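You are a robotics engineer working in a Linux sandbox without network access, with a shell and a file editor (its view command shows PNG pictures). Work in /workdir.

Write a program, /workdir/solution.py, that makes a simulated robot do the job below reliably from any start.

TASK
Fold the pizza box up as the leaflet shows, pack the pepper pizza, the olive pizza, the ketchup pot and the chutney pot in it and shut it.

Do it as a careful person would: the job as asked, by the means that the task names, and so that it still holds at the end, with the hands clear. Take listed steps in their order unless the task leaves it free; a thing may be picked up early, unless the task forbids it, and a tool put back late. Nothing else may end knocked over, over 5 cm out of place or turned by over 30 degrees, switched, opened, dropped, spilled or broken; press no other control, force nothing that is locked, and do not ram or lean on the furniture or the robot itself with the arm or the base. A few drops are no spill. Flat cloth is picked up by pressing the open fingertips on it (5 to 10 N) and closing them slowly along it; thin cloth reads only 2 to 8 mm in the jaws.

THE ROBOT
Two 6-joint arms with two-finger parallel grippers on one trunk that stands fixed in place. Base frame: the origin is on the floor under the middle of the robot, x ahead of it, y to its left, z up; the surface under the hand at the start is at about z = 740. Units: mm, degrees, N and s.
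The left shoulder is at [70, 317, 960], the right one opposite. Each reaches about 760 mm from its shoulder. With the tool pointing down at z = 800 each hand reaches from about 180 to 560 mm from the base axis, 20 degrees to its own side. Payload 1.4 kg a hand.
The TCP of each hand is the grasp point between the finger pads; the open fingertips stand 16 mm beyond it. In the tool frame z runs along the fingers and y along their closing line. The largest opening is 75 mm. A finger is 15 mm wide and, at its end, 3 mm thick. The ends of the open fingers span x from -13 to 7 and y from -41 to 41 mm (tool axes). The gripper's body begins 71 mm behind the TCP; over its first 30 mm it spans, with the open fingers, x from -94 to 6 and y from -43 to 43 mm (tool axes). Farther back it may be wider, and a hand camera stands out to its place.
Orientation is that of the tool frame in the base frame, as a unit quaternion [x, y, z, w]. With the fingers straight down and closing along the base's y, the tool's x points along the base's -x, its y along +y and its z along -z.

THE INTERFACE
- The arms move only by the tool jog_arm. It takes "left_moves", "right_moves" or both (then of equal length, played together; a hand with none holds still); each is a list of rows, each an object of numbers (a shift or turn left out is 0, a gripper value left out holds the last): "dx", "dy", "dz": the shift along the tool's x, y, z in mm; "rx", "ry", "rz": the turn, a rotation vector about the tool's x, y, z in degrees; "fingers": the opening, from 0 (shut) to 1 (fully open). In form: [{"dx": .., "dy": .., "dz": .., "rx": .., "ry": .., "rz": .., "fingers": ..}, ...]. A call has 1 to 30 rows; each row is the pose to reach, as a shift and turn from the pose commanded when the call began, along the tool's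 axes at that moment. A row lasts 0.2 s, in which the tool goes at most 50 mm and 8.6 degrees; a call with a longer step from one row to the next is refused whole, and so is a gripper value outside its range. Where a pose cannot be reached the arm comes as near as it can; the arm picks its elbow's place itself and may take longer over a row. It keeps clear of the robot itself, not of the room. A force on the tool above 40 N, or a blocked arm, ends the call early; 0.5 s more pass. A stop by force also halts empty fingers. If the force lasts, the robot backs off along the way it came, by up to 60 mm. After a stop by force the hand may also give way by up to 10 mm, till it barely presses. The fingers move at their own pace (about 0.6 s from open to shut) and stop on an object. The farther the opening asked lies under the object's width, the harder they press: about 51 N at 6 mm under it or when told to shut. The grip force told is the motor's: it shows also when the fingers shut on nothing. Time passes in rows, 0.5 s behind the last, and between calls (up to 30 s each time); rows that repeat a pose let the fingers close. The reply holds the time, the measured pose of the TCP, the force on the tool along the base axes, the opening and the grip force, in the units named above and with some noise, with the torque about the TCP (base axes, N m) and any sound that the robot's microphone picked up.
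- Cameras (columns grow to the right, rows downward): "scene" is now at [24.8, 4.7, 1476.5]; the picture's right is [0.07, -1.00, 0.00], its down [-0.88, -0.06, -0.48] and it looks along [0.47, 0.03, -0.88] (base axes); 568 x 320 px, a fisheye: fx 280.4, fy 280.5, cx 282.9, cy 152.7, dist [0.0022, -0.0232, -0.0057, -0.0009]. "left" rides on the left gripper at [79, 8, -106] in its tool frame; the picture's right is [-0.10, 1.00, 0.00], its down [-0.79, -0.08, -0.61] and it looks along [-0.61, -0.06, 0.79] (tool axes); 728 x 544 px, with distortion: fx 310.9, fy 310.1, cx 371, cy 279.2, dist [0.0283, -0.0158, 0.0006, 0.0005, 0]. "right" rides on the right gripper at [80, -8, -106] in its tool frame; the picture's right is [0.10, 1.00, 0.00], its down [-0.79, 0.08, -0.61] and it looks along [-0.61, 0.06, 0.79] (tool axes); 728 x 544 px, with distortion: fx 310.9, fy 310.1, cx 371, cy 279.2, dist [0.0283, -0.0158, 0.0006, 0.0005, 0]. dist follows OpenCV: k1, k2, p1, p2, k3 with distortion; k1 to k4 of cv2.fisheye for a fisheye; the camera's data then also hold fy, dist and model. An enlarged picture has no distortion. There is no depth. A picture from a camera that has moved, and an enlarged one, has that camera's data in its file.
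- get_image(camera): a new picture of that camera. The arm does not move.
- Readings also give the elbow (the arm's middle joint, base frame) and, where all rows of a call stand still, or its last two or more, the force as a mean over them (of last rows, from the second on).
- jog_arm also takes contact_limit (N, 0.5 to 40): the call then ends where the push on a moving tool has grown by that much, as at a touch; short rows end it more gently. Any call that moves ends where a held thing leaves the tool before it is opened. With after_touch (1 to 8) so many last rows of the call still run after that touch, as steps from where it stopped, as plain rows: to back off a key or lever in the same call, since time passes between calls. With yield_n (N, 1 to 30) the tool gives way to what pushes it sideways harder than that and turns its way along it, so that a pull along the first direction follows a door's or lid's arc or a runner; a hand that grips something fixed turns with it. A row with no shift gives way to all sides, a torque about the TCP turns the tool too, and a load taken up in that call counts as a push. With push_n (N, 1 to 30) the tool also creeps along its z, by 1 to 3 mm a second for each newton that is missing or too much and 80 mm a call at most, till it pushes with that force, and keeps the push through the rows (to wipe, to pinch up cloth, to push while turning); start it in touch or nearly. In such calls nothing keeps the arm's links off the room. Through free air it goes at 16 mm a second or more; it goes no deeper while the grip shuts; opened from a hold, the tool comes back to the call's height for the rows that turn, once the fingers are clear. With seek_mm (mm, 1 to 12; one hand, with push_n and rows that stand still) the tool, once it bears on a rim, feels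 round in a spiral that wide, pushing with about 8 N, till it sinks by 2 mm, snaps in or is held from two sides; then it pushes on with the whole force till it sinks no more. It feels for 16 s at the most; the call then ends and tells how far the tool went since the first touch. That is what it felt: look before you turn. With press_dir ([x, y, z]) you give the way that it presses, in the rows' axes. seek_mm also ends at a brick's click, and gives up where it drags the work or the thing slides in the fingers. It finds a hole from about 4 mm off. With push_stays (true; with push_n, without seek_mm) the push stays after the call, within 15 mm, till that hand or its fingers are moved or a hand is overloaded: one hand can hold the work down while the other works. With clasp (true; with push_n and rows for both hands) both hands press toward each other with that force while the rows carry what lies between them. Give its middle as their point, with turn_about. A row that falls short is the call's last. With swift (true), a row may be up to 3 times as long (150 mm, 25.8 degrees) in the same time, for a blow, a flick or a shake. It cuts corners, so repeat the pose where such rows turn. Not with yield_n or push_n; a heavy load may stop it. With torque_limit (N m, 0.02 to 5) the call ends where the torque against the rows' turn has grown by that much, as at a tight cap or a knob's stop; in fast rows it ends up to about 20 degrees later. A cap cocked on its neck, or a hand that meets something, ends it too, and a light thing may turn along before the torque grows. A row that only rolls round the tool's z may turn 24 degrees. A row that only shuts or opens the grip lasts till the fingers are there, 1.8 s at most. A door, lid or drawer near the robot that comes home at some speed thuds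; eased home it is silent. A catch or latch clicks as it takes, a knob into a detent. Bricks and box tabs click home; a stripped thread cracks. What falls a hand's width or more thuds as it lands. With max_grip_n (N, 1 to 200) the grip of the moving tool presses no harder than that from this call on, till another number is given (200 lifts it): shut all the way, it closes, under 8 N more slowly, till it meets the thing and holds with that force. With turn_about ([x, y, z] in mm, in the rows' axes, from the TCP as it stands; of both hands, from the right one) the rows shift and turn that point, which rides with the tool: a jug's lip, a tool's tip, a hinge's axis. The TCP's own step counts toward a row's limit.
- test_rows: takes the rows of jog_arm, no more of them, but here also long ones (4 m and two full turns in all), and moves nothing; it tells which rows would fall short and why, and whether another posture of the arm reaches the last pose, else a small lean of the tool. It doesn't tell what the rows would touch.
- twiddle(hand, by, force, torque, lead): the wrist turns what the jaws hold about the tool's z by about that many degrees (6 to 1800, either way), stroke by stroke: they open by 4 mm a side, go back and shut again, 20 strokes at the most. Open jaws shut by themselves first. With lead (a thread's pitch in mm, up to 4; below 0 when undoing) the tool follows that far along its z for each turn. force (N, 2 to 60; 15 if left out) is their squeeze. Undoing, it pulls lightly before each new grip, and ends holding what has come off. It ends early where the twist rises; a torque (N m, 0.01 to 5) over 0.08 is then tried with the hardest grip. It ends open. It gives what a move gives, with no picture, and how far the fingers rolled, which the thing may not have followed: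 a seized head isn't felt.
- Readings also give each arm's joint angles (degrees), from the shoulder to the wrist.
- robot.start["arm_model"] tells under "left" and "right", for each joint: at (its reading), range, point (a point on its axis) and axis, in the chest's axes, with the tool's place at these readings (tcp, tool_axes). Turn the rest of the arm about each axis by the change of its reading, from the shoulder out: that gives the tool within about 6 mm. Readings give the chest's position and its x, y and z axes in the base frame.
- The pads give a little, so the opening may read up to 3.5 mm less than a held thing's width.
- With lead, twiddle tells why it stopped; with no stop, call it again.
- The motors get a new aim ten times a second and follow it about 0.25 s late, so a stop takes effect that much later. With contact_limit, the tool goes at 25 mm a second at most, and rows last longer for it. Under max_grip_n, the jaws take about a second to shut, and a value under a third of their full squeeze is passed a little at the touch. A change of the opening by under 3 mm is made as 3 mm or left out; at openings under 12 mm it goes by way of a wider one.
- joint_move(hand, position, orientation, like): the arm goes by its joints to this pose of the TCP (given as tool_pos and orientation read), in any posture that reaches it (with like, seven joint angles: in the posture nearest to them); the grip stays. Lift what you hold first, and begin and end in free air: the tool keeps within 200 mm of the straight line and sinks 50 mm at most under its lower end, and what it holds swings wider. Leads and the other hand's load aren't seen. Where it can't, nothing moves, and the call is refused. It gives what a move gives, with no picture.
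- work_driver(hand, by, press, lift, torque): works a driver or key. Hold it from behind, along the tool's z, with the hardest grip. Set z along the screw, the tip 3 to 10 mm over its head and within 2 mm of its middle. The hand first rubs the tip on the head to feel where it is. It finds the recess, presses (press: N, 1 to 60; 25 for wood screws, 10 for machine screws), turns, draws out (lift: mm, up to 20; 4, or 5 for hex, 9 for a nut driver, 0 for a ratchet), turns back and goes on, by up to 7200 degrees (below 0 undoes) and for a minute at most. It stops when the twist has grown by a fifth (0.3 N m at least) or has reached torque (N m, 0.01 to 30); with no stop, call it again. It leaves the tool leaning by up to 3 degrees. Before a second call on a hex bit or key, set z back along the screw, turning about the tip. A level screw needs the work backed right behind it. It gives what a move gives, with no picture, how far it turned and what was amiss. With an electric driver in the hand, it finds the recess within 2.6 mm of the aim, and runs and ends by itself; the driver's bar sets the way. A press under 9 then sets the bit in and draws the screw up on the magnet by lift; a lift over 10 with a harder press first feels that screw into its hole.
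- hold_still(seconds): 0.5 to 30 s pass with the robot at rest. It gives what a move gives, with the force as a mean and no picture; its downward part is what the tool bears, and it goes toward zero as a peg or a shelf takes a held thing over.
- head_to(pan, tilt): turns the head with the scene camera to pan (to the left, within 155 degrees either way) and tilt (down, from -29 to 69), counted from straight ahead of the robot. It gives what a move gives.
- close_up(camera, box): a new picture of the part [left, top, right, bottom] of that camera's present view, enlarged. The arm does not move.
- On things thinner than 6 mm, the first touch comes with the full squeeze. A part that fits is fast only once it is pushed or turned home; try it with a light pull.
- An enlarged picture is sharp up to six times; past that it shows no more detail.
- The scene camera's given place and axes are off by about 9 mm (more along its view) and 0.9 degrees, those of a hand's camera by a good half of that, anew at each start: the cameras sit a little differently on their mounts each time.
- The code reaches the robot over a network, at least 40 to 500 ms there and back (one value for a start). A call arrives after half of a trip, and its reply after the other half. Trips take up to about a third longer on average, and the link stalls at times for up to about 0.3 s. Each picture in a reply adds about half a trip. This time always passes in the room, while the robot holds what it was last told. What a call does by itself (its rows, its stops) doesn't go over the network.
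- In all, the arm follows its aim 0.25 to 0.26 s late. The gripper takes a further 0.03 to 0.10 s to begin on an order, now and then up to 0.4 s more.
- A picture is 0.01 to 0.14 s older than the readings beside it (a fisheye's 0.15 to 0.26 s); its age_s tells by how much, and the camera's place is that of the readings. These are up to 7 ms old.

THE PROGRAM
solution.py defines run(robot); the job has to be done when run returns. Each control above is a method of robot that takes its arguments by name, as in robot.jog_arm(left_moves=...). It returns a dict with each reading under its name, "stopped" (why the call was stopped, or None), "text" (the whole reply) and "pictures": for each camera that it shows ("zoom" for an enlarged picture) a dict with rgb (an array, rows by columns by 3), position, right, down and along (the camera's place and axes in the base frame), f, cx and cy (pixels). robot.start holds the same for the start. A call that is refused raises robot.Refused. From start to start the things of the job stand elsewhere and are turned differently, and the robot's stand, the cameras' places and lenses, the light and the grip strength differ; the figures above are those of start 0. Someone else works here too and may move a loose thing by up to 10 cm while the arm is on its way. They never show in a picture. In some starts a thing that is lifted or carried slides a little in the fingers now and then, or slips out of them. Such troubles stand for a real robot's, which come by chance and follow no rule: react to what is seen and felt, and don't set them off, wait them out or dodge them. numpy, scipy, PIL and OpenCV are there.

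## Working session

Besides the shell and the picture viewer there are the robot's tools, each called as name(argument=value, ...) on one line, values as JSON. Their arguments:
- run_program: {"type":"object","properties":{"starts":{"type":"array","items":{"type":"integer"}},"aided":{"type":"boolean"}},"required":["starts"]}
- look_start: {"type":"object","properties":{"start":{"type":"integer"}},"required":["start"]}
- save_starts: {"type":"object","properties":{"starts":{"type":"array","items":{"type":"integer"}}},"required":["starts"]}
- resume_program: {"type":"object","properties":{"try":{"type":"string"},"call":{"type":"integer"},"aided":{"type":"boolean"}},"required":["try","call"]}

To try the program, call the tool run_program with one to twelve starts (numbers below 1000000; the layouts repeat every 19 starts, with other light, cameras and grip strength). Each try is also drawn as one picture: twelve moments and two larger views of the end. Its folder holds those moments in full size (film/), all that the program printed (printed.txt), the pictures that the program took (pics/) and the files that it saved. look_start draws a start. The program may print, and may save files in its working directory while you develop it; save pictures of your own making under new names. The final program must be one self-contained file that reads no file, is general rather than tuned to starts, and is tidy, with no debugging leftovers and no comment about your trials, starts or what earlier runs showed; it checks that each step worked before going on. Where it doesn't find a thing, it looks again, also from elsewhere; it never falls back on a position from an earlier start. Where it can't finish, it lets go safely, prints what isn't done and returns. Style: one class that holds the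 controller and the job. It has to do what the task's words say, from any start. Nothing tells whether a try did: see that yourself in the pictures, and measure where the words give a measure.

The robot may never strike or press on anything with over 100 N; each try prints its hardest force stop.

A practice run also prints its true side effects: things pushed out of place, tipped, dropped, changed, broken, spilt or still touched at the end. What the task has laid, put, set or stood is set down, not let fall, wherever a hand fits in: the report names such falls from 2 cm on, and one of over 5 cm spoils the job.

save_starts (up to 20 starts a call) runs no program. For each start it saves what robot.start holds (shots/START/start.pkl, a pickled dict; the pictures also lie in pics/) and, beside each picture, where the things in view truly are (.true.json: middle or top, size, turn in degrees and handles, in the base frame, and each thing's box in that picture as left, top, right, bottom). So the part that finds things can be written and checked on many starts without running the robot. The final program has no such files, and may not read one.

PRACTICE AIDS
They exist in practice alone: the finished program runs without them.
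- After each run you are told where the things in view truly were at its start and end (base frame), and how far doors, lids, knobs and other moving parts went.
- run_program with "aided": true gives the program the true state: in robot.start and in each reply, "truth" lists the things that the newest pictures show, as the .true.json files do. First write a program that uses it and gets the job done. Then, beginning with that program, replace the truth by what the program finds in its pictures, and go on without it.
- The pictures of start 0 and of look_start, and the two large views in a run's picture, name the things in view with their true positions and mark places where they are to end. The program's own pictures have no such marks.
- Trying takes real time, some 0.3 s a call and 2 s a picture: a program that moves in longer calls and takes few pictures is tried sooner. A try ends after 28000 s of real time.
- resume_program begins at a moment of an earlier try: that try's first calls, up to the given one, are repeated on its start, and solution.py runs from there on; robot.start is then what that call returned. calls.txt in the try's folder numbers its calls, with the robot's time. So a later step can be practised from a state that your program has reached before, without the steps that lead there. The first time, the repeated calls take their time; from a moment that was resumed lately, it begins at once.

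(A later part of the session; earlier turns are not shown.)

View /workdir/tmp/t1.png

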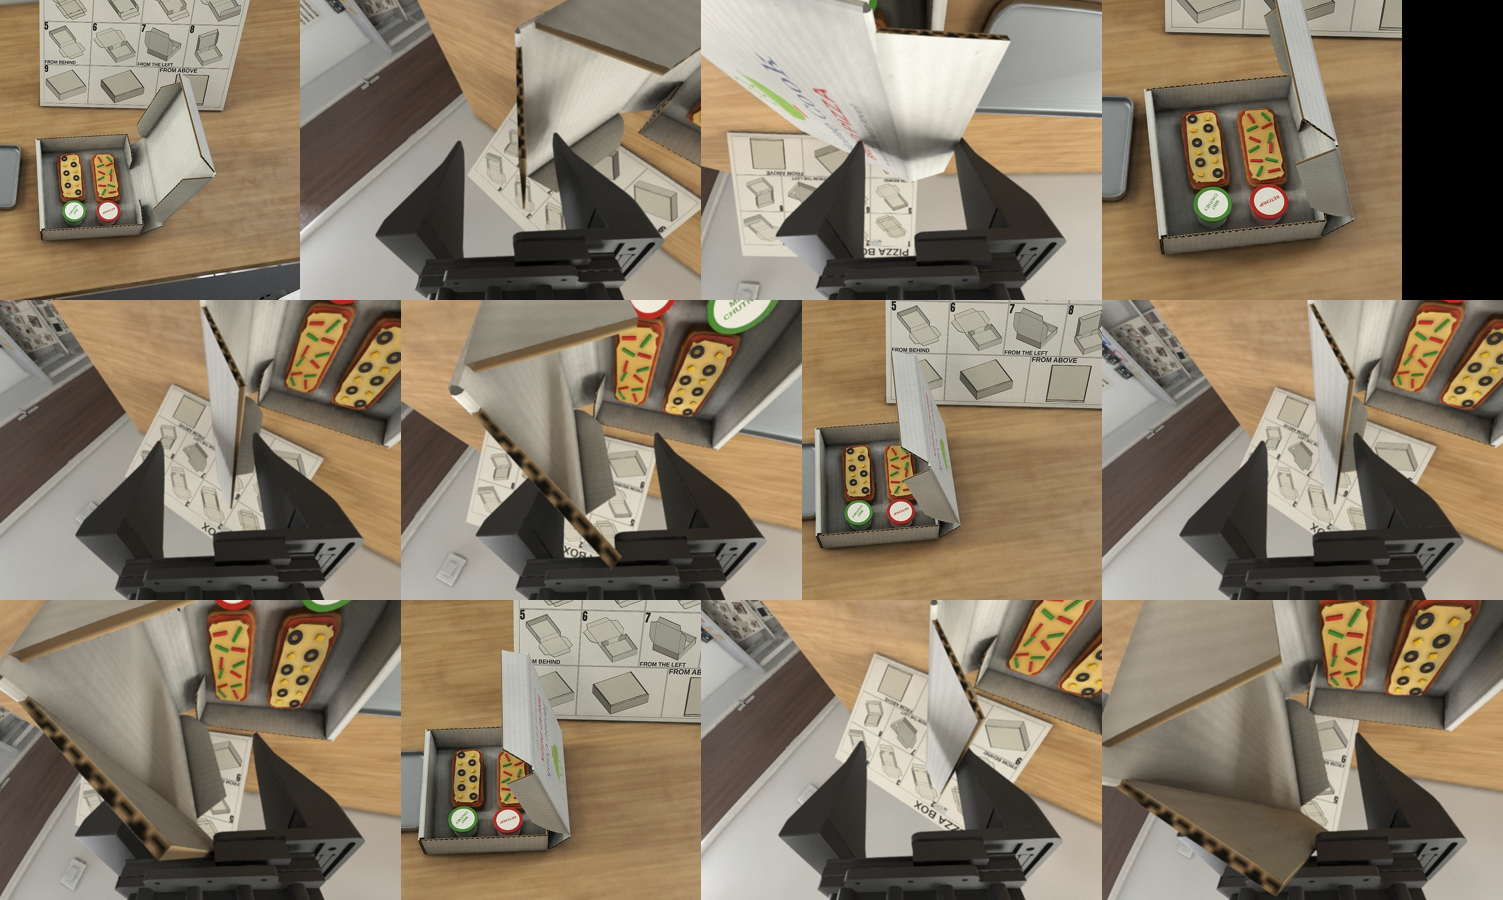

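View /workdir/tmp/t2.png

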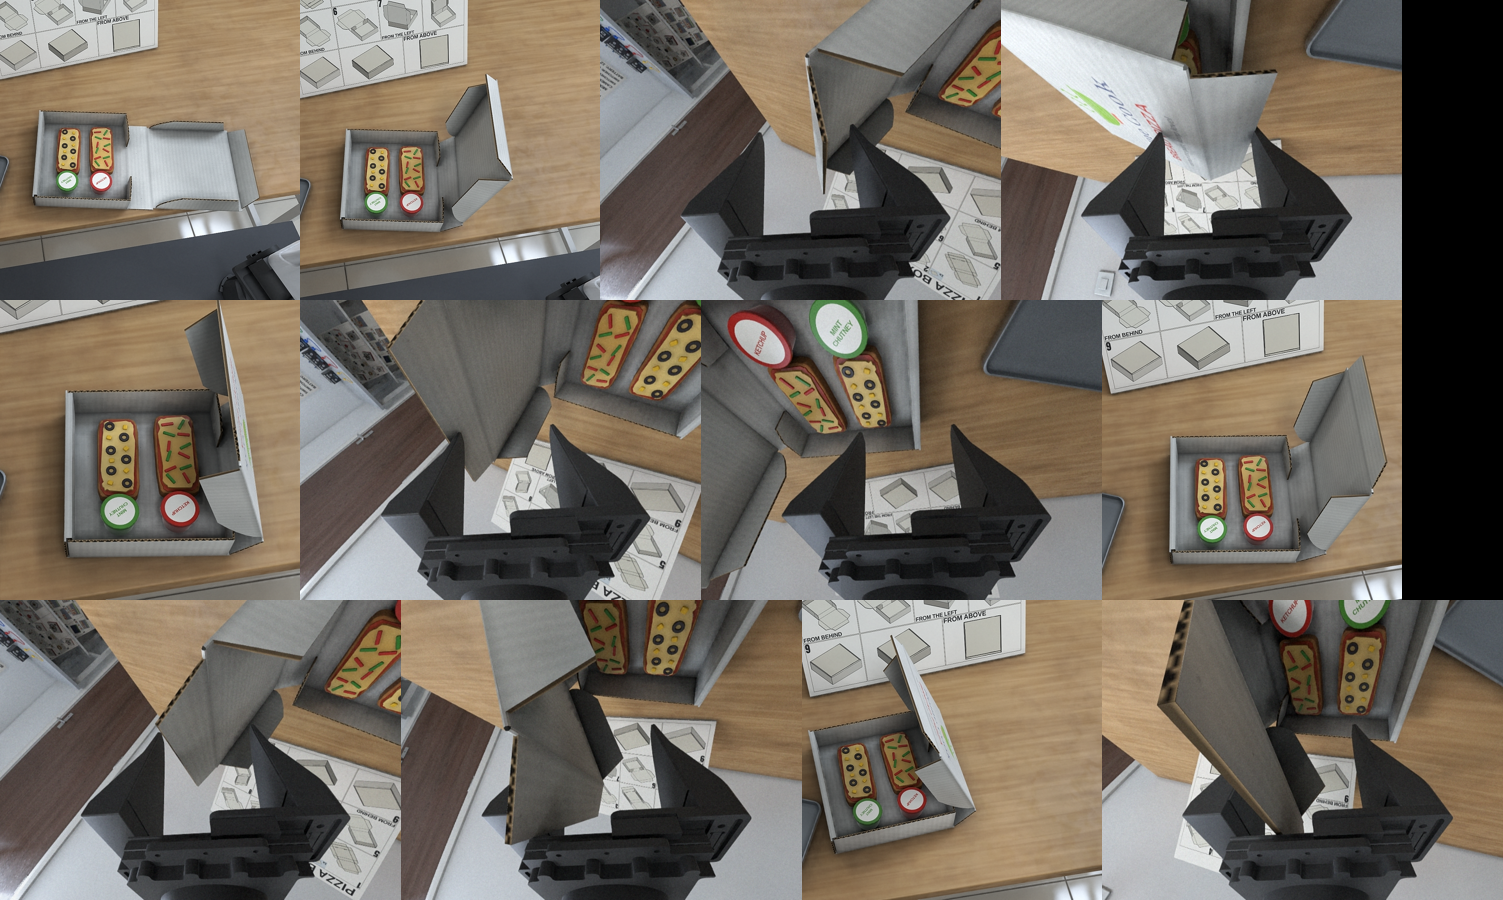

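View /workdir/tmp/t.png

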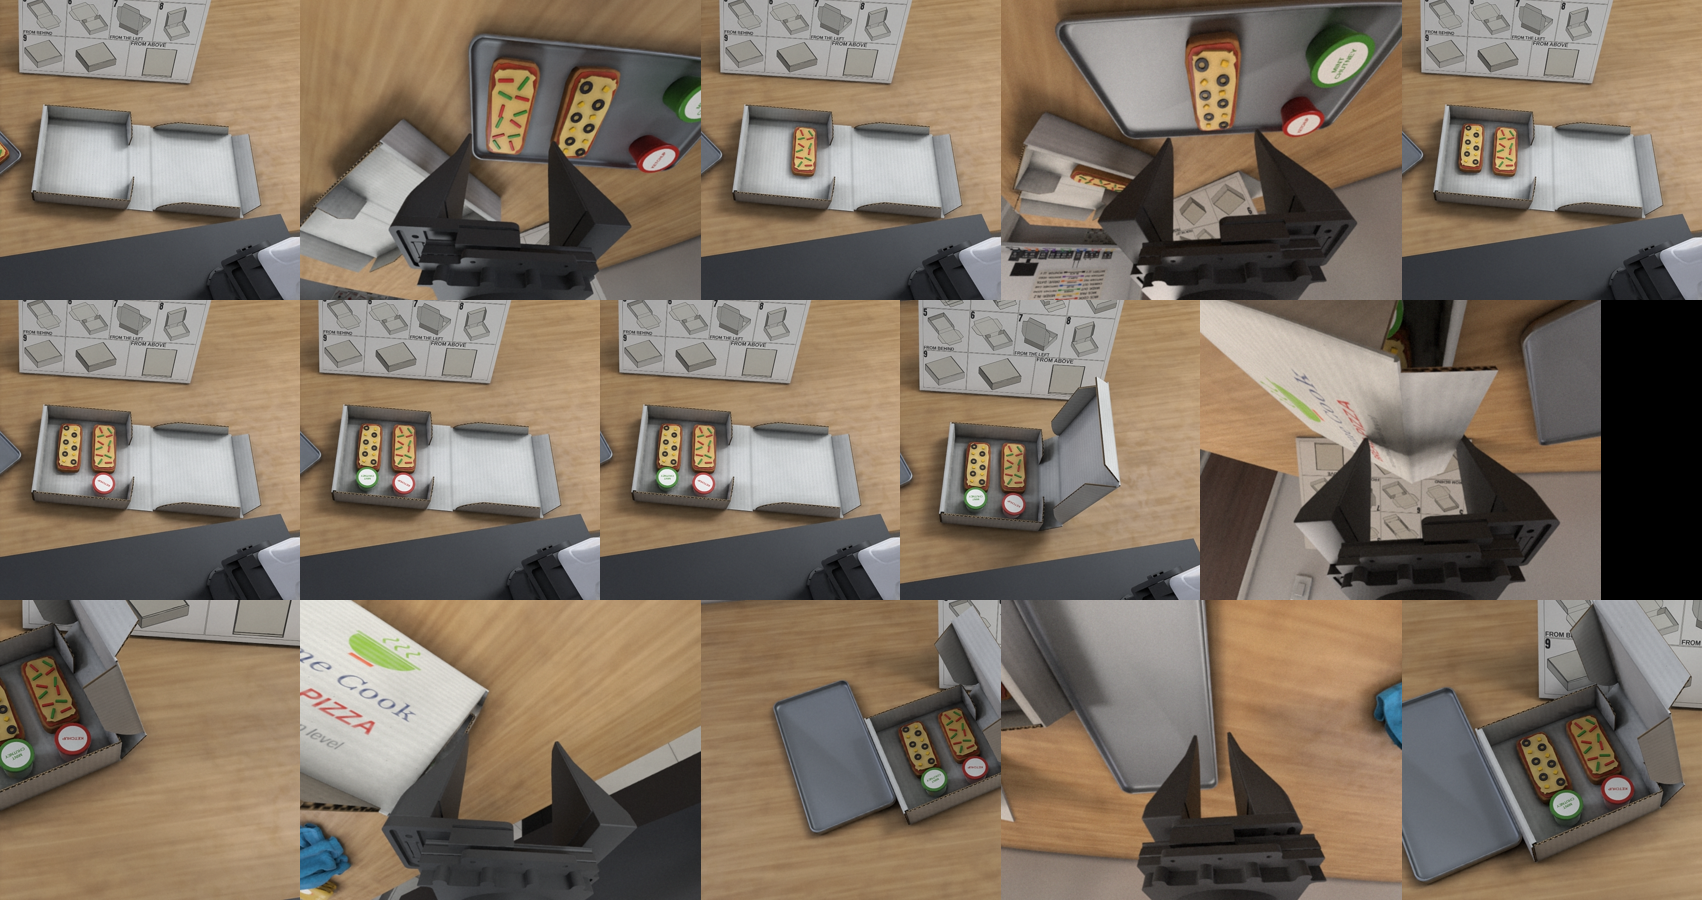

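```bash
cd /workdir && ls && cat src/i_shut.py && cat src/j_job.py
```

```text
__pycache__
dev
final.sh
final_latest.py
mk.sh
pics
runs
shots
solution.py
src
src_ctx10
src_ctx11
src_ctx12
src_ctx13
src_ctx13a
src_ctx14
src_ctx15
src_ctx16a
src_ctx16b
src_ctx17
src_ctx17b
src_ctx18
src_ctx18b
src_ctx8
src_ctx9
start0
tmp

    # ---------------------------------------------------------------- shutting

    def lid_pose(self, way, wall, lid, reach):
        """The place of the shut fingertips and the tool's axes that push the lid so far from its crease."""
        swing = wall + lid
        back = np.interp(swing, [0, 60, 100, 130], [way['back'], 46, 46, 38])
        axes = self.tool_axes(-Y, back, way['lean'], way['flip'])
        x = np.interp(reach, [60, 150], [np.clip(way['x'], -30, 30), way['x']])
        on_face, corner = (self.on_panel('lid', (x, 146.7 + s, -2), back_wall=wall, lid=lid) for s in (reach, 184))
        if swing < 62:
            return corner + (184 - reach) * self.tool_axes(-Y, back - 14)[:, 2], axes
        return on_face, axes

    def shut_options(self):
        """Ways to lift the lid by its far edge, to push the back wall upright and the lid down."""
        path = [(0, 0, 184), (5, 35, 160), (6, 72, 125), (0, 78, 3), (90, 40, 3)]
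        options = []
        for x, lean, flip, back in itertools.product(range(-60, 61, 30), range(-36, 37, 12), (1, -1), (44, 34, 24)):
            way = dict(x=x, lean=lean, flip=flip, back=back)
            places, axes = zip(*[self.lid_pose(way, *stage) for stage in path])
            options.append(self.option(np.array([axes[0], axes[0], *axes]), [places[0] + vec(0, 34, 60), places[0] + vec(0, 23, 14), *places], 0,
                                       cost=(lean / 45) ** 2 + (x / 55) ** 2 + ((44 - back) / 15) ** 2, foot=places[0], **way))
        return options

    def wall_options(self):
        """Ways to hold the front wall."""
        return [self.option(self.tool_axes(Y, 0, lean, flip), [(x, -93.2, 95), (x, -93.2, 20)], 34, cost=(lean / 45) ** 2 + abs(x) / 100,
                            spot=vec(x, -93.2, 20), lean=lean, flip=flip)
                for x, lean, flip in itertools.product((-30, 0, 30), range(-36, 37, 12), (1, -1))]

    def hold_wall(self, hold):
        hand, place = hold['hand'], hold['spot']
        self.settle(hand, self.stroke(hold, place + 44 * Z))
        self.settle(hand, self.stroke(hold, place), 10)
        self.move({hand: [self.stroke(hold, place, opening=0)]}, rest=5, max_grip_n=60)

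    def brace(self, hold, place, force):
        return self.stroke(hold, place, force * Y, 0, self.tool_axes(Y, -force / 3, hold['lean'], hold['flip']))

    def raise_lid(self, way, hold):
        """Lifts a flat lid by its far edge till it stays up a little; then gets under it and down to its crease."""
        hand, flat = way['hand'], self.angles['back wall'] + self.angles['lid'] < 14
        self.expect(17, back_wall=31, lid=28)

        def push(wall, lid, reach, shift=(0, 0, 0), force=(0, 0, 0)):
            place, axes = self.lid_pose(way, wall, lid, reach)
            return self.stroke(way, place + shift, force, axes=axes)

        def go(start, end, count=6, step=12):
            self.move({hand: [push(*stage) for stage in np.linspace(start, end, count)[1:]]}, step)

        low = 8 * abs(cos_sin(way['lean'])[1])
        self.move({hand: [push(0, 0, 184, (0, 33, 36))]})
        self.settle(hand, push(0, 0, 184, (0, 18, 9 + low)), 8)
        held = self.felt(hold)
        if flat:
            place, borne = self.touch_down(way, [push(0, 0, 184, (0, 13, height)) for height in np.arange(4 + low, -3, -2)])
            ground = (place[2] + 1.5 + borne / 11) * Z
            self.move({hand: [push(0, 0, 184, ground + (0, off, 2)) for off in (13, 5)] + [push(0, 0, 184, ground, (0, -force, -2)) for force in (0, 3, 6, 9)],
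                       hold['hand']: [self.brace(hold, held + force * Y, force) for force in (0, 0, 0, 2, 4, 6)]}, 4)
            stages = (0, 0, 8), (1, 3, 7), (3, 12, 6), (5, 40, 5), (6, 68, 4)
            for first, last in zip(stages, stages[1:]):
                rows = [push(wall, lid, 184, ground, (0, -force * cos_sin(wall + lid - 12)[0], -force * cos_sin(wall + lid - 12)[1]))
                        for wall, lid, force in np.linspace(first, last, 7)[1:]]
                self.move({hand: rows, hold['hand']: [self.brace(hold, held + (last[2] - 4) * Y, last[2] - 2)]}, 10)
            self.call('hold_still', seconds=5)
            go((6, 64, 186), (3, 36, 188))
            go((3, 36, 188), (0, 10, 204))
        else:
            self.move({hand: [push(0, 10, 204)]})
        go((0, 10, 204), (1, 12, 154), step=8)
        go((1, 12, 154), (5, 35, 152))
        go((5, 35, 152), (6, 54, 145))
        go((6, 56, 145), (5, 70, 110))
        go((5, 70, 110), (0, 58, 34), 4)
        self.settle(hand, push(0, 78, 3, (0, 9, 5)), 8)
        self.move({hand: [push(0, 78, 3, (0, 7, -3)), push(0, 78, 3, (0, -1, -3))]}, 4)
        self.push_wall(way, hold, held)

    def push_wall(self, way, hold, held):
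        hand, x = way['hand'], np.clip(way['x'], -30, 30)
        shift = np.maximum((self.felt(way) - self.lid_pose(way, 0, 78, 2)[0]) * [0, 1, 1], [0, -20, 0])

        def push(wall, inward, lift):
            c, s = cos_sin(wall)
            place = vec(x, 96.6 + 53.5 * c + 1.5 * s, 1.5 + (53.5 - 4 * s) * s)
            return self.stroke(way, place + shift, vec(0, -inward * c - lift * s, lift * c - inward * s), axes=self.lid_pose(way, wall, 40, 0)[1])

        self.move({hand: [push(0, force, 0) for force in (4, 8, 11)], hold['hand']: [self.brace(hold, held, force) for force in (4, 8, 11)]}, 5)
        for part in np.array_split(np.linspace(0, 54, 18), 3):
            self.move({hand: [push(wall, 11 - wall / 14, min(2 + wall / 3, 6)) for wall in part]}, 5)
        self.move({hand: [push(wall, 7 - (wall - 54) / 9, 6) for wall in np.linspace(57, 88, 10)]}, 5)
        self.call('hold_still', seconds=10)
        self.move({hand: [push(wall, 0, 0) for wall in (75, 60, 45)] + [self.stroke(way, vec(x, 200, 40) + shift, axes=self.lid_pose(way, 45, 0, 0)[1])],
                   hold['hand']: [self.stroke(hold, held, opening=0)]}, 8)
        self.move({hold['hand']: [self.stroke(hold, held + height * Z) for height in (0, 0, 0, 75)]}, 10, max_grip_n=200)

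    def lid_angles(self, swing):
        """How the back wall and the lid share a swing, pushed from where they rest."""
        wall, lid = self.angles['back wall'], self.angles['lid']
        wall = np.interp(swing, [min(wall + lid, 140), 143, 153], [min(wall, 85), 85, 90])
        return {'back wall': wall, 'lid': swing - wall}

    def on_lid(self, x, swing, back, depth):
        """The place of a fingertip that lies on the lid, or leans over it, so far beyond its far edge."""
        return self.on_panel('lid', (x, 329.5, -1), **self.lid_angles(swing)) - depth * vec(0, *cos_sin(max(swing, 90 - back)))

    def tuck_options(self):
        """Ways to lower the lid with one finger and to tuck its flap in with the other."""
        rest, options = self.angles['back wall'] + self.angles['lid'], []
        for x, lean, flip, back in itertools.product((-25, 0, 25), range(-30, 31, 10), (1, -1), (16, 0, -18, -36, -46)):
            start = self.on_lid(x, rest, back, 24) + 17 * Y
            axes = [self.tool_axes(-Y, tilt, lean, flip) for tilt in (back, back, 0, -14, 10)]
            places = [start + 55 * Z, start, self.on_lid(x, 160, 0, 28), self.on_lid(x, 172, 0, 73), self.on_lid(x, 180, 0, 65)]
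            options.append(self.option(axes, places, OPEN, -flip, (lean / 35) ** 2 + abs(x) / 60 + (16 - back) / 45 + (back < -40),
                                       x=x, lean=lean, flip=flip, back=back, alone=2))
        return options

    def post_options(self):
        """Ways to stand the shut fingers on the table, against the back wall."""
        return [self.option(self.tool_axes(-Y, 17, lean, flip), [(0, 135, 80), (0, 107, 0)], 0, cost=(lean / 40) ** 2,
                            spot=vec(0, 107, 0), foot=vec(0, 107, 0), lean=lean, flip=flip)
                for lean, flip in itertools.product(range(-30, 31, 10), (1, -1))]

    def shut_lid(self, way, post):
        """Lowers the lid and tucks its flap in. The finger slides outward along the lid at first: that draws the
        back wall up, so that the wings pass over the back ears."""
        hand, x, flare = way['hand'], way['x'], self.angles['flap']
        rest = self.angles['back wall'] + self.angles['lid']

        def tool(back):
            return self.tool_axes(-Y, back, way['lean'], way['flip'])

        def lower(swing, back, depth, down=0.0, shift=(0, 0, 0)):
            return self.stroke(way, self.on_lid(x, swing, back, depth) + shift, -down * Z, axes=tool(back))

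        def tuck(swing, flap, back, force):
            place = self.on_panel('flap', (x, 329.5 + 28, 0), flap=flap, **self.lid_angles(swing))
            return self.stroke(dict(way, finger=way['flip']), place, force * Y, OPEN, tool(back))

        def go(stroke, first, last, count, step):
            self.move({hand: [stroke(*stage) for stage in np.linspace(first, last, count)]}, step)

        leaning, past = max(way['back'], -36), max(126, rest + 4)
        self.settle(hand, lower(rest, way['back'], 24, shift=(0, 17, 45)))
        self.move({hand: [lower(rest, way['back'], 24, shift=(0, 17, 0))]}, 15)
        go(lower, (rest, way['back'], 24), (past, leaning, 12), 8, 10)
        go(lower, (past, leaning, 12, 1), (145, leaning, 17, 1), 4, 10)
        go(lower, (145, leaning, 17, 1.5), (160, 0, 28, 1.5), 5, 8)
        self.expect(3, back_wall=88)
        self.expect(25, lid=70)
        self.expect(10, flap=flare)
        self.glance(way)
        if self.angles['lid'] < 52 or self.reading[hand + '_gripper_force'] > 8:
            raise Trouble('the lid has not come down freely')
        spot = post['spot'] + x * X
        self.travel(post['hand'], self.stroke(post, spot + vec(0, 28, 80)))
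        self.settle(post['hand'], self.stroke(post, spot + vec(0, 14, 14)))
        self.press(dict(post, spot=spot))
        go(tuck, (161, flare, -1, 0), (162, 85, -3, 5), 5, 6)
        go(tuck, (162, 85, -3, 5), (163, 106, -5, 10), 5, 6)
        go(tuck, (163, 106, -5, 10), (168, 104, -7, 10), 4, 5)
        go(tuck, (168, 104, -7, 10), (172, 104, -13, 9), 4, 5)
        go(tuck, (172, 104, -13, 9), (171, 80, -10, 0), 4, 6)
        go(lower, (172, -4, 65, 2), (172, 10, 65, 2), 3, 6)
        go(lower, (175, 10, 65, 4), (180, 10, 65, 8), 3, 4)
        self.move({hand: [lower(180, 10, 65, shift=height * Z) for height in (0, 15, 70)]}, 12)
        self.let_up(post)

    # ---------------------------------------------------------------- keeping track

    def set_box(self, pose):
        """Notes a new place of the box and of what is in it, and where the tray belongs if the box may touch it."""
        packed = {name: self.relative(place, self.box) for name, place in self.things.items() if name not in self.loose_things()}
        self.box = pose[:3]
        self.things.update({name: self.absolute(place, self.box) for name, place in packed.items()})
        if self.home is None and self.card_distance(self.in_box(self.tray_outline(self.things['tray'])), self.angles).min() < 25:
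            self.home = self.things['tray']

    def expect(self, doubt, **angles):
        """Notes at what angles a stroke should have left some creases, and how unsure that is."""
        for key, angle in angles.items():
            self.angles[key.replace('_', ' ')], self.doubts[key.replace('_', ' ')] = angle, doubt

    def expect_between(self, name, low, high):
        self.expect((high - low) / 4, **{name: (low + high) / 2})

    def search_box(self, view, doubt, slack):
        """Fits the box to a view with all creases in some doubt, first widely and then near the best place."""
        known, doubts = self.box, {name: max(value, slack * (name not in LOCKED or not self.locked)) for name, value in self.doubts.items()}
        self.box = self.fit_box(view, doubts, doubt)[0][:3]
        fit = self.fit_box(view, doubts)
        self.box = known
        return fit

    def box_fits(self):
        """Fits of the box to ever wider searches, at last from a hand."""
        points = self.in_room(self.shape_points(self.angles))
        for margin, doubt in ((45, 30), (150, 100)):
            view = self.picture('scene', np.vstack([points + margin * shift for shift in (X + Y, -X - Y, X - Y + Z)]))
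            if margin < 100:
                yield self.fit_box(view, self.doubts)
            yield self.search_box(view, doubt, doubt / 12)
        yield self.search_box(view, 30, 22)
        yield self.search_box(self.look_from_above(self.box), 100, 25)

    def look(self):
        """Parks the arms and sees where the box stands and how far it is folded."""
        self.park(*HANDS)
        fits = []
        for fit in self.box_fits():
            fits.append(fit)
            pose, angles, score = max(fits, key=lambda fit: fit[2])
            if score > 77 - len(fits):
                break
        if score < 50:
            raise Trouble('the box is not to be seen')
        self.angles = angles
        self.set_box(pose)
        self.doubts = {name: min(doubt, 2) for name, doubt in self.doubts.items()}
        if (self.angles['right wing'] > 80 or self.home is not None) and self.angles['back wall'] < 30:
            self.look_at_things()
        elif self.home is not None:
            self.look_at_tray()
        if self.angles['back wall'] + self.angles['lid'] > 160 and self.contents_show():
            self.expect_open()
            raise Trouble('the lid is still open')

    def contents_show(self):
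        view = self.picture('scene', self.grid(self.box, 150, 150, 20).reshape(-1, 3))
        return sum(self.find_thing(view, name, self.box, 90, {})[1] > 1.5 * LIKENESS for name in PLACES) > 1

    def expect_open(self):
        """Notes that the lid has sprung back."""
        self.expect(16, back_wall=58, lid=48, flap=60)

    def look_from_above(self, place):
        """A picture of a place on the table from the hand that gets the best view of it."""
        count, views = 2000, []
        axes = turn(self.random.uniform(-45, 45, (count, 3)) * [1, 1, 0]) @ about(2, self.random.uniform(-180, 180, count)) @ np.diag([-1.0, 1, -1])
        away = self.random.uniform(260, 460, count)
        places = vec(*place[:2], TABLE) - apply(axes, vec(80, 0, -106) + away[:, None] * vec(-0.4, 0, 0.92))
        for hand in HANDS:
            q = self.solve(hand, places, axes)
            free = (self.joint_margin(hand, q) > 8) & (self.clearance(hand, q, OPEN) > 60) & (places[:, 2] > TABLE + 130)
            views += [(far - 500 * (tool @ vec(0.4, 0, -0.92))[2], hand, posture) for far, tool, posture in zip(away[free], axes[free], q[free])]
        if not views:
            raise Trouble('no hand can look there')
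        _, hand, posture = min(views, key=lambda view: view[0])
< truncated lines 280-304 >
...ray(view, tray, 120)
        if score < 0.12:
            pose, score = self.find_tray(self.picture('scene'), tray, 400)
        if score > 0.12:
            self.things['tray'] = np.r_[pose[:2], tray[2] + (pose[2] - tray[2] + 90) % 180 - 90]
        return view

    def thing_views(self):
        """Ever wider views for the pizzas and the pots, at last from a hand."""
        view, pose = self.look_at_tray(), self.things['tray']
        yield [(view, pose, 190), self.view_around(self.box, 120)]
        yield [self.view_around(middle[:2] + shift, 150) for middle in (pose, self.box) for shift in itertools.product((-140, 140), repeat=2)]
        for middle in (pose, self.box):
            yield [(self.look_from_above(middle), middle, 190)]

    def look_at_things(self):
        """Finds the tray, the pizzas and the pots."""
        found = {}
        for views in self.thing_views():
            for name in PLACES:
                if name not in found:
                    pose, score = max((self.find_thing(view, name, middle, reach, found) for view, middle, reach in views), key=lambda fit: fit[1])
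                    found.update({name: pose} if score > LIKENESS else {})
            self.things.update(found)
            if len(found) == len(PLACES):
                return
        raise Trouble(f'not to be seen: {", ".join(name for name in PLACES if name not in found)}')

    # ---------------------------------------------------------------- the job

    def arrange(self, works, holds=None, shapes=()):
        """Chooses hands and postures for a step, the more freely the oftener it has been tried.
        Slides the box first where that makes the step easier."""
        spread = 0.4 * max(self.tries[self.undone[0]] - 1, 0)
        works = [dict(option, cost=option['cost'] + spread * self.random.uniform(-0.5, 0.5)) for option in works]
        for attempt in range(4):
            cost, _, way, hold = self.choose(works, holds, self.box[None], np.zeros(1))
            if attempt < 3 and not self.stands_well(shapes):
                cost = np.inf
            if cost < 1.5 + attempt or attempt == 3:
                break
            least, place, _, _ = self.choose(works, holds, *self.placements(*shapes))
            if least >= cost - 0.2 or abs(place - self.box).max() < 1:
                break
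            self.slide(place)
            self.look()
        if way is None:
            raise Trouble('no hand can get at it')
        return way, hold

    def approach(self, way, most=35):
        """Brings a hand over its work and looks from there."""
        place = way['tcp'][0] + way['axes'][0] @ vec(0, way['finger'] * way['opening'] / 2, TIP)
        self.travel(way['hand'], self.stroke(way, place), rest=2)
        self.glance(way, most)

    def let_go(self):
        """Opens the hands a little and lifts them off their work, setting them more upright on the way.
        Later plans shun the postures in which that was needed."""
        for hand in HANDS:
            if abs(self.aimed_joints(hand) - PARKED).max() > 8:
                self.shunned.append((hand, self.joints(hand)))
                self.trim[hand], tip, axes = np.zeros(6), self.fingertip(hand), self.pose(hand)[1]
                righting = 30 * np.cross(axes[:, 2], -Z)
                opening = min(self.reading[hand + '_grip_width'] + 14, OPEN)
                for heights in ((0,), (0, 0, 0), (15, 40, 70)):
                    points = [self.waypoint(hand, tip + height * Z, turn(righting * height / 70) @ axes, opening) for height in heights]
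                    self.play({hand: self.rows_through(hand, points, 20)}, max_grip_n=200)
                    self.anchor(hand)

    def bend(self, name, enough=None):
        """Overbends a panel, stroke by stroke, till it stays up. Its first strokes are short ones.
        A posture in which the panel doesn't rise costs more from then on."""
        most, enough = BENDS[name.split()[-1]][0], enough or BENDS[name.split()[-1]][1]
        way, _ = self.arrange([dict(option, cost=option['cost'] + 3 * self.tries[name, option['lean'], option['flip']])
                               for option in self.straddle_options(name)])
        self.doubts[name] = max(self.doubts[name], 10)
        self.approach(way)
        start, first, last_strokes, reached = self.box, self.angles[name], 2, 0
        for dip, firmer in zip((0.2, 0.2, 0.8, 0.2, -0.4, 0.2, 1.3, 0.2, 0.8, 0.2), (0, 4, 6, 6, 6, 0, 6, 7, 7, 7)):
            before = self.angles[name]
            last_strokes -= before > max(enough - 12, 30)
            if before >= enough or last_strokes < 0 or np.linalg.norm(self.box - start) > 25:
                break
            goal = most if before > 31 or before > 24 and reached > 69 else 52 + 0.8 * before
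            self.expect_between(name, before - 8, 0.6 * goal + 4)
            reached = self.straddle(way, before, goal, dip, firmer * (before < 12))
            self.expect_between(name, before - 8, max(0.6 * reached + 4, before + 4) + 6 * (reached > 140))
            for ear in self.angles:
                if PANELS[ear][0] == name and reached > 140:
                    self.expect_between(ear, -50, 4)
            self.glance(way)
        self.doubts[name] = 4
        self.tries[name, way['lean'], way['flip']] += int(self.angles[name] < np.clip(first + 4, 12, enough - 2))
        self.move({way['hand']: [self.stroke(way, self.felt(way) + 45 * Z, axes=way['axes'][2])]}, 20)

    def side_options(self, name):
        inward = self.crease_of(name)[1][0]
        spots = [(x * inward, y, cost) for x, cost in ((-15, 0), (15, 0), (40, 0.5)) for y in (-62, 0, 62)]
        return self.swing_options(name), self.hold_options(spots, self.angles)

    def fold_side(self, name):
        """Starts a side with one hand. Then one hand holds the base down and the other overbends the side."""
        if self.angles[name] < 12:
            self.bend(name, 14)
            if self.angles[name] < 12:
                return
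            self.park(*HANDS)
        try:
            way, hold = self.arrange(*self.side_options(name))
        except Trouble:
            if self.angles[name] > 55:
                raise
            return self.bend(name, 60)
        self.doubts[name] = max(self.doubts[name], 10)
        self.approach(hold)
        self.press(hold, 4 * way['push'])
        self.approach(way)
        start = self.angles[name]
        self.expect_between(name, start - 8, 102)
        for ear in self.angles:
            if PANELS[ear][0] == name:
                self.expect_between(ear, -55, 4)
        self.swing_side(way, start, BENDS['side'][0])
        self.glance(way)
        self.doubts[name] = 4
        self.let_up(hold)

    def turn_ear(self, ear):
        spots = [(x, y, 0) for x in (-55, 0, 55) for y in (-55, 0, 60)]
        way, hold = self.arrange(self.ear_options(ear), self.hold_options(spots, self.angles))
        self.approach(hold)
        self.press(hold)
        self.doubts[ear] = max(self.doubts[ear], 12)
        self.approach(way)
        self.fold_ear(way, ear)
        self.let_up(hold)

    def roll_front(self):
        standing = self.angles['front wall'] > 84
        spots = [(x, y, cost) for x in (-55, 0, 55) for y, cost in ((25, 0), (48, 0.1), (68, 0.9))]
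        way, hold = self.arrange(self.front_options(), self.hold_options(spots, self.angles))
        self.approach(hold)
        self.press(hold, 6 * Y)
        self.approach(way)
        for push in (14, 18, 11, 16, None):
            if self.angles['front wall'] > 20:
                break
            if push is None:
                raise Trouble('the front wall stays flat')
            self.lift_front(way, push)
            self.glance(way)
        self.heard = ''
        self.fold_inner_wall(way)
        self.seat_tabs(way)
        self.locked = 'click' in self.heard or standing and self.tries['lock the front wall'] > 2
        if self.locked:
            self.expect(0, **LOCKED)
        self.let_up(hold)

    def is_packed(self, name):
        """Whether a thing lies near its place in the box, clear of the ways of the wings, the flap and the back wall."""
        x, y, angle = self.relative(self.things[name], self.box)
        half = vec(*SIZES[name.split()[-1]][:2]) / 2
        if name.endswith('pizza'):
            half = abs(about(2, angle)[:2, :2]) @ (half - 5) + 5
        return np.hypot(x - PLACES[name][0], y - PLACES[name][1]) < 18 and abs(x) + half[0] < 89 and -72 < y - half[1] and y + half[1] < 89

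    def pack(self, name):
        """Puts a thing into the box, after bringing the box and the tray within one hand's reach."""
        for attempt in range(3):
            cost, way, goal = self.plan_carry(name)
            if cost < 1.5 + attempt or attempt == 2:
                break
            least, box, tray = self.plan_packing([name] + [other for other in PLACES if other != name and not self.is_packed(other)])
            if not np.isfinite(least) or abs(np.r_[box - self.box, tray - self.things['tray']]).max() < 1:
                break
            if abs(box - self.box).max() > 1:
                self.slide(box)
                self.look()
            if abs(tray - self.things['tray']).max() > 1:
                self.draw_tray(tray)
            self.look()
        if not np.isfinite(cost):
            raise Trouble('no hand can get at it')
        self.carry(name, way, goal)

    def tray_is_home(self):
        if self.home is None:
            return True
        off = self.things['tray'] - self.home
        return np.linalg.norm(off[:2]) < min(20 + 6 * self.tries['put the tray back'], 42) and abs(off[2]) < 14

    def raise_back(self):
        shapes = [{**self.angles, 'lid': angle} for angle in (15, 30, 50, 75)]
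        way, hold = self.arrange(self.shut_options(), self.wall_options(), shapes)
        self.approach(hold)
        self.hold_wall(hold)
        self.approach(way, 4)
        self.raise_lid(way, hold)

    def shut(self):
        way, post = self.arrange(self.tuck_options(), self.post_options(), [self.angles])
        self.doubts.update({'back wall': 6, 'lid': 6})
        self.approach(way)
        try:
            self.shut_lid(way, post)
        except Trouble:
            self.expect_open()
            raise
        self.expect(20, back_wall=80)
        self.expect(30, lid=90, flap=85)

    def press_lid(self):
        """Presses the tucked lid down on the walls."""
        spots = [self.on_panel('lid', (x, 290, 0)) for x in (-40, 0, 40)]
        options = [self.option(about(2, roll) @ self.tool_axes(Y, 0, lean), [spot + 60 * Z, spot], 0, cost=(lean / 40) ** 2 + abs(spot[0]) / 80, spot=spot)
                   for spot, roll, lean in itertools.product(spots, range(0, 360, 45), (-25, 0, 25))]
        way, _ = self.arrange(options)
        self.approach(way)
        hand, spot = way['hand'], way['spot']
        self.settle(hand, self.stroke(way, spot + 14 * Z))
        self.move({hand: [self.stroke(way, vec(*spot[:2], 53), -force * Z) for force in (0, 5, 9)]}, 4, rest=5)
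        self.move({hand: [self.stroke(way, spot + height * Z) for height in (0, 60)]}, 12)
        self.expect(8, lid=self.angles['lid'], back_wall=self.angles['back wall'])

    def get_ready(self):
        for hand in HANDS:
            q = self.aimed_joints(hand)
            self.move({hand: [np.r_[q[0], PARKED[1:5], q[5], OPEN], np.r_[PARKED, OPEN]]}, 45)
        for pan, tilt in HEAD_POSES:
            self.call('head_to', pan=pan, tilt=tilt)
            self.call('hold_still', seconds=0.5)
            try:
                self.calibrate()
                self.look_at_things()
                break
            except Trouble as trouble:
                print(f'find the blank: {trouble}')
                self.park(*HANDS)
        else:
            raise Trouble('the things of the job are not all to be seen')
        places = self.placements()
        self.sides.sort(key=lambda side: self.choose(*self.side_options(f'{side} side'), *places)[0]
                        + self.choose(self.straddle_options(f'{side} side'), None, *places)[0])

    def steps(self):
        """The steps of the job in their order: what to do, whether it is done, and how to do it.
        A thing that can't be got at waits till its neighbours are packed."""
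        angles = self.angles
        raised, swing = angles['back wall'] > 30, angles['back wall'] + angles['lid']

        def eased(what, by):
            return by * max(self.tries[what] - 1, 0)

        def bend(name, settled):
            what, step = f'fold the {name}', self.fold_side if name.endswith('side') else self.bend
            return what, settled or angles[name] > BENDS[name.split()[-1]][2] - eased(what, 2), step, name

        def ears(end, settled):
            return [(f'turn in the {ear}', settled or angles[ear] > 72, self.turn_ear, ear) for ear in (f'left {end} ear', f'right {end} ear')]

        sides = [bend(f'{side} side', self.locked or angles[f'{side} front ear'] > 30) for side in self.sides]
        goods = sorted(PLACES, key=lambda name: self.tries[f'pack the {name}'] // 2)
        return [*sides, *ears('front', self.locked), ('lock the front wall', self.locked, self.roll_front),
                *ears('back', raised or len(self.loose_things()) < len(self.things)), *[bend(name, raised) for name in ('flap', 'left wing', 'right wing')],
                *[(f'pack the {name}', raised or self.is_packed(name), self.pack, name) for name in goods],
                ('put the tray back', self.tray_is_home(), self.draw_tray, self.home),
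                ('raise the back wall', angles['back wall'] > max(38 - eased('raise the back wall', 3), 30), self.raise_back),
                ('shut the lid', swing > 160, self.shut),
                ('press the lid home', swing > 177 - 2 * self.tries['press the lid home'], self.press_lid)]

    def work(self):
        """Looks, takes the first step that isn't done and looks again, till all are done."""
        while True:
            what = 'see the box'
            try:
                self.look()
                left = [step for step in self.steps() if not step[1]]
                self.undone = [step[0] for step in left]
                if not left:
                    return
                what, _, step, *arguments = left[0]
                if self.tries[what] < TRIES:
                    step(*arguments)
            except Trouble as trouble:
                print(f'{what}: {trouble}')
                self.let_go()
            else:
                self.shunned = []
            self.tries[what] += 1
            if self.tries[what] > TRIES:
                return

    def do_job(self):
        try:
            self.get_ready()
            self.work()
        except (Trouble, self.robot.Refused) as trouble:
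            print(trouble)
            self.let_go()
        print('Not done: ' + '; '.join(self.undone) if self.undone else 'The box is folded, packed and shut.')
```

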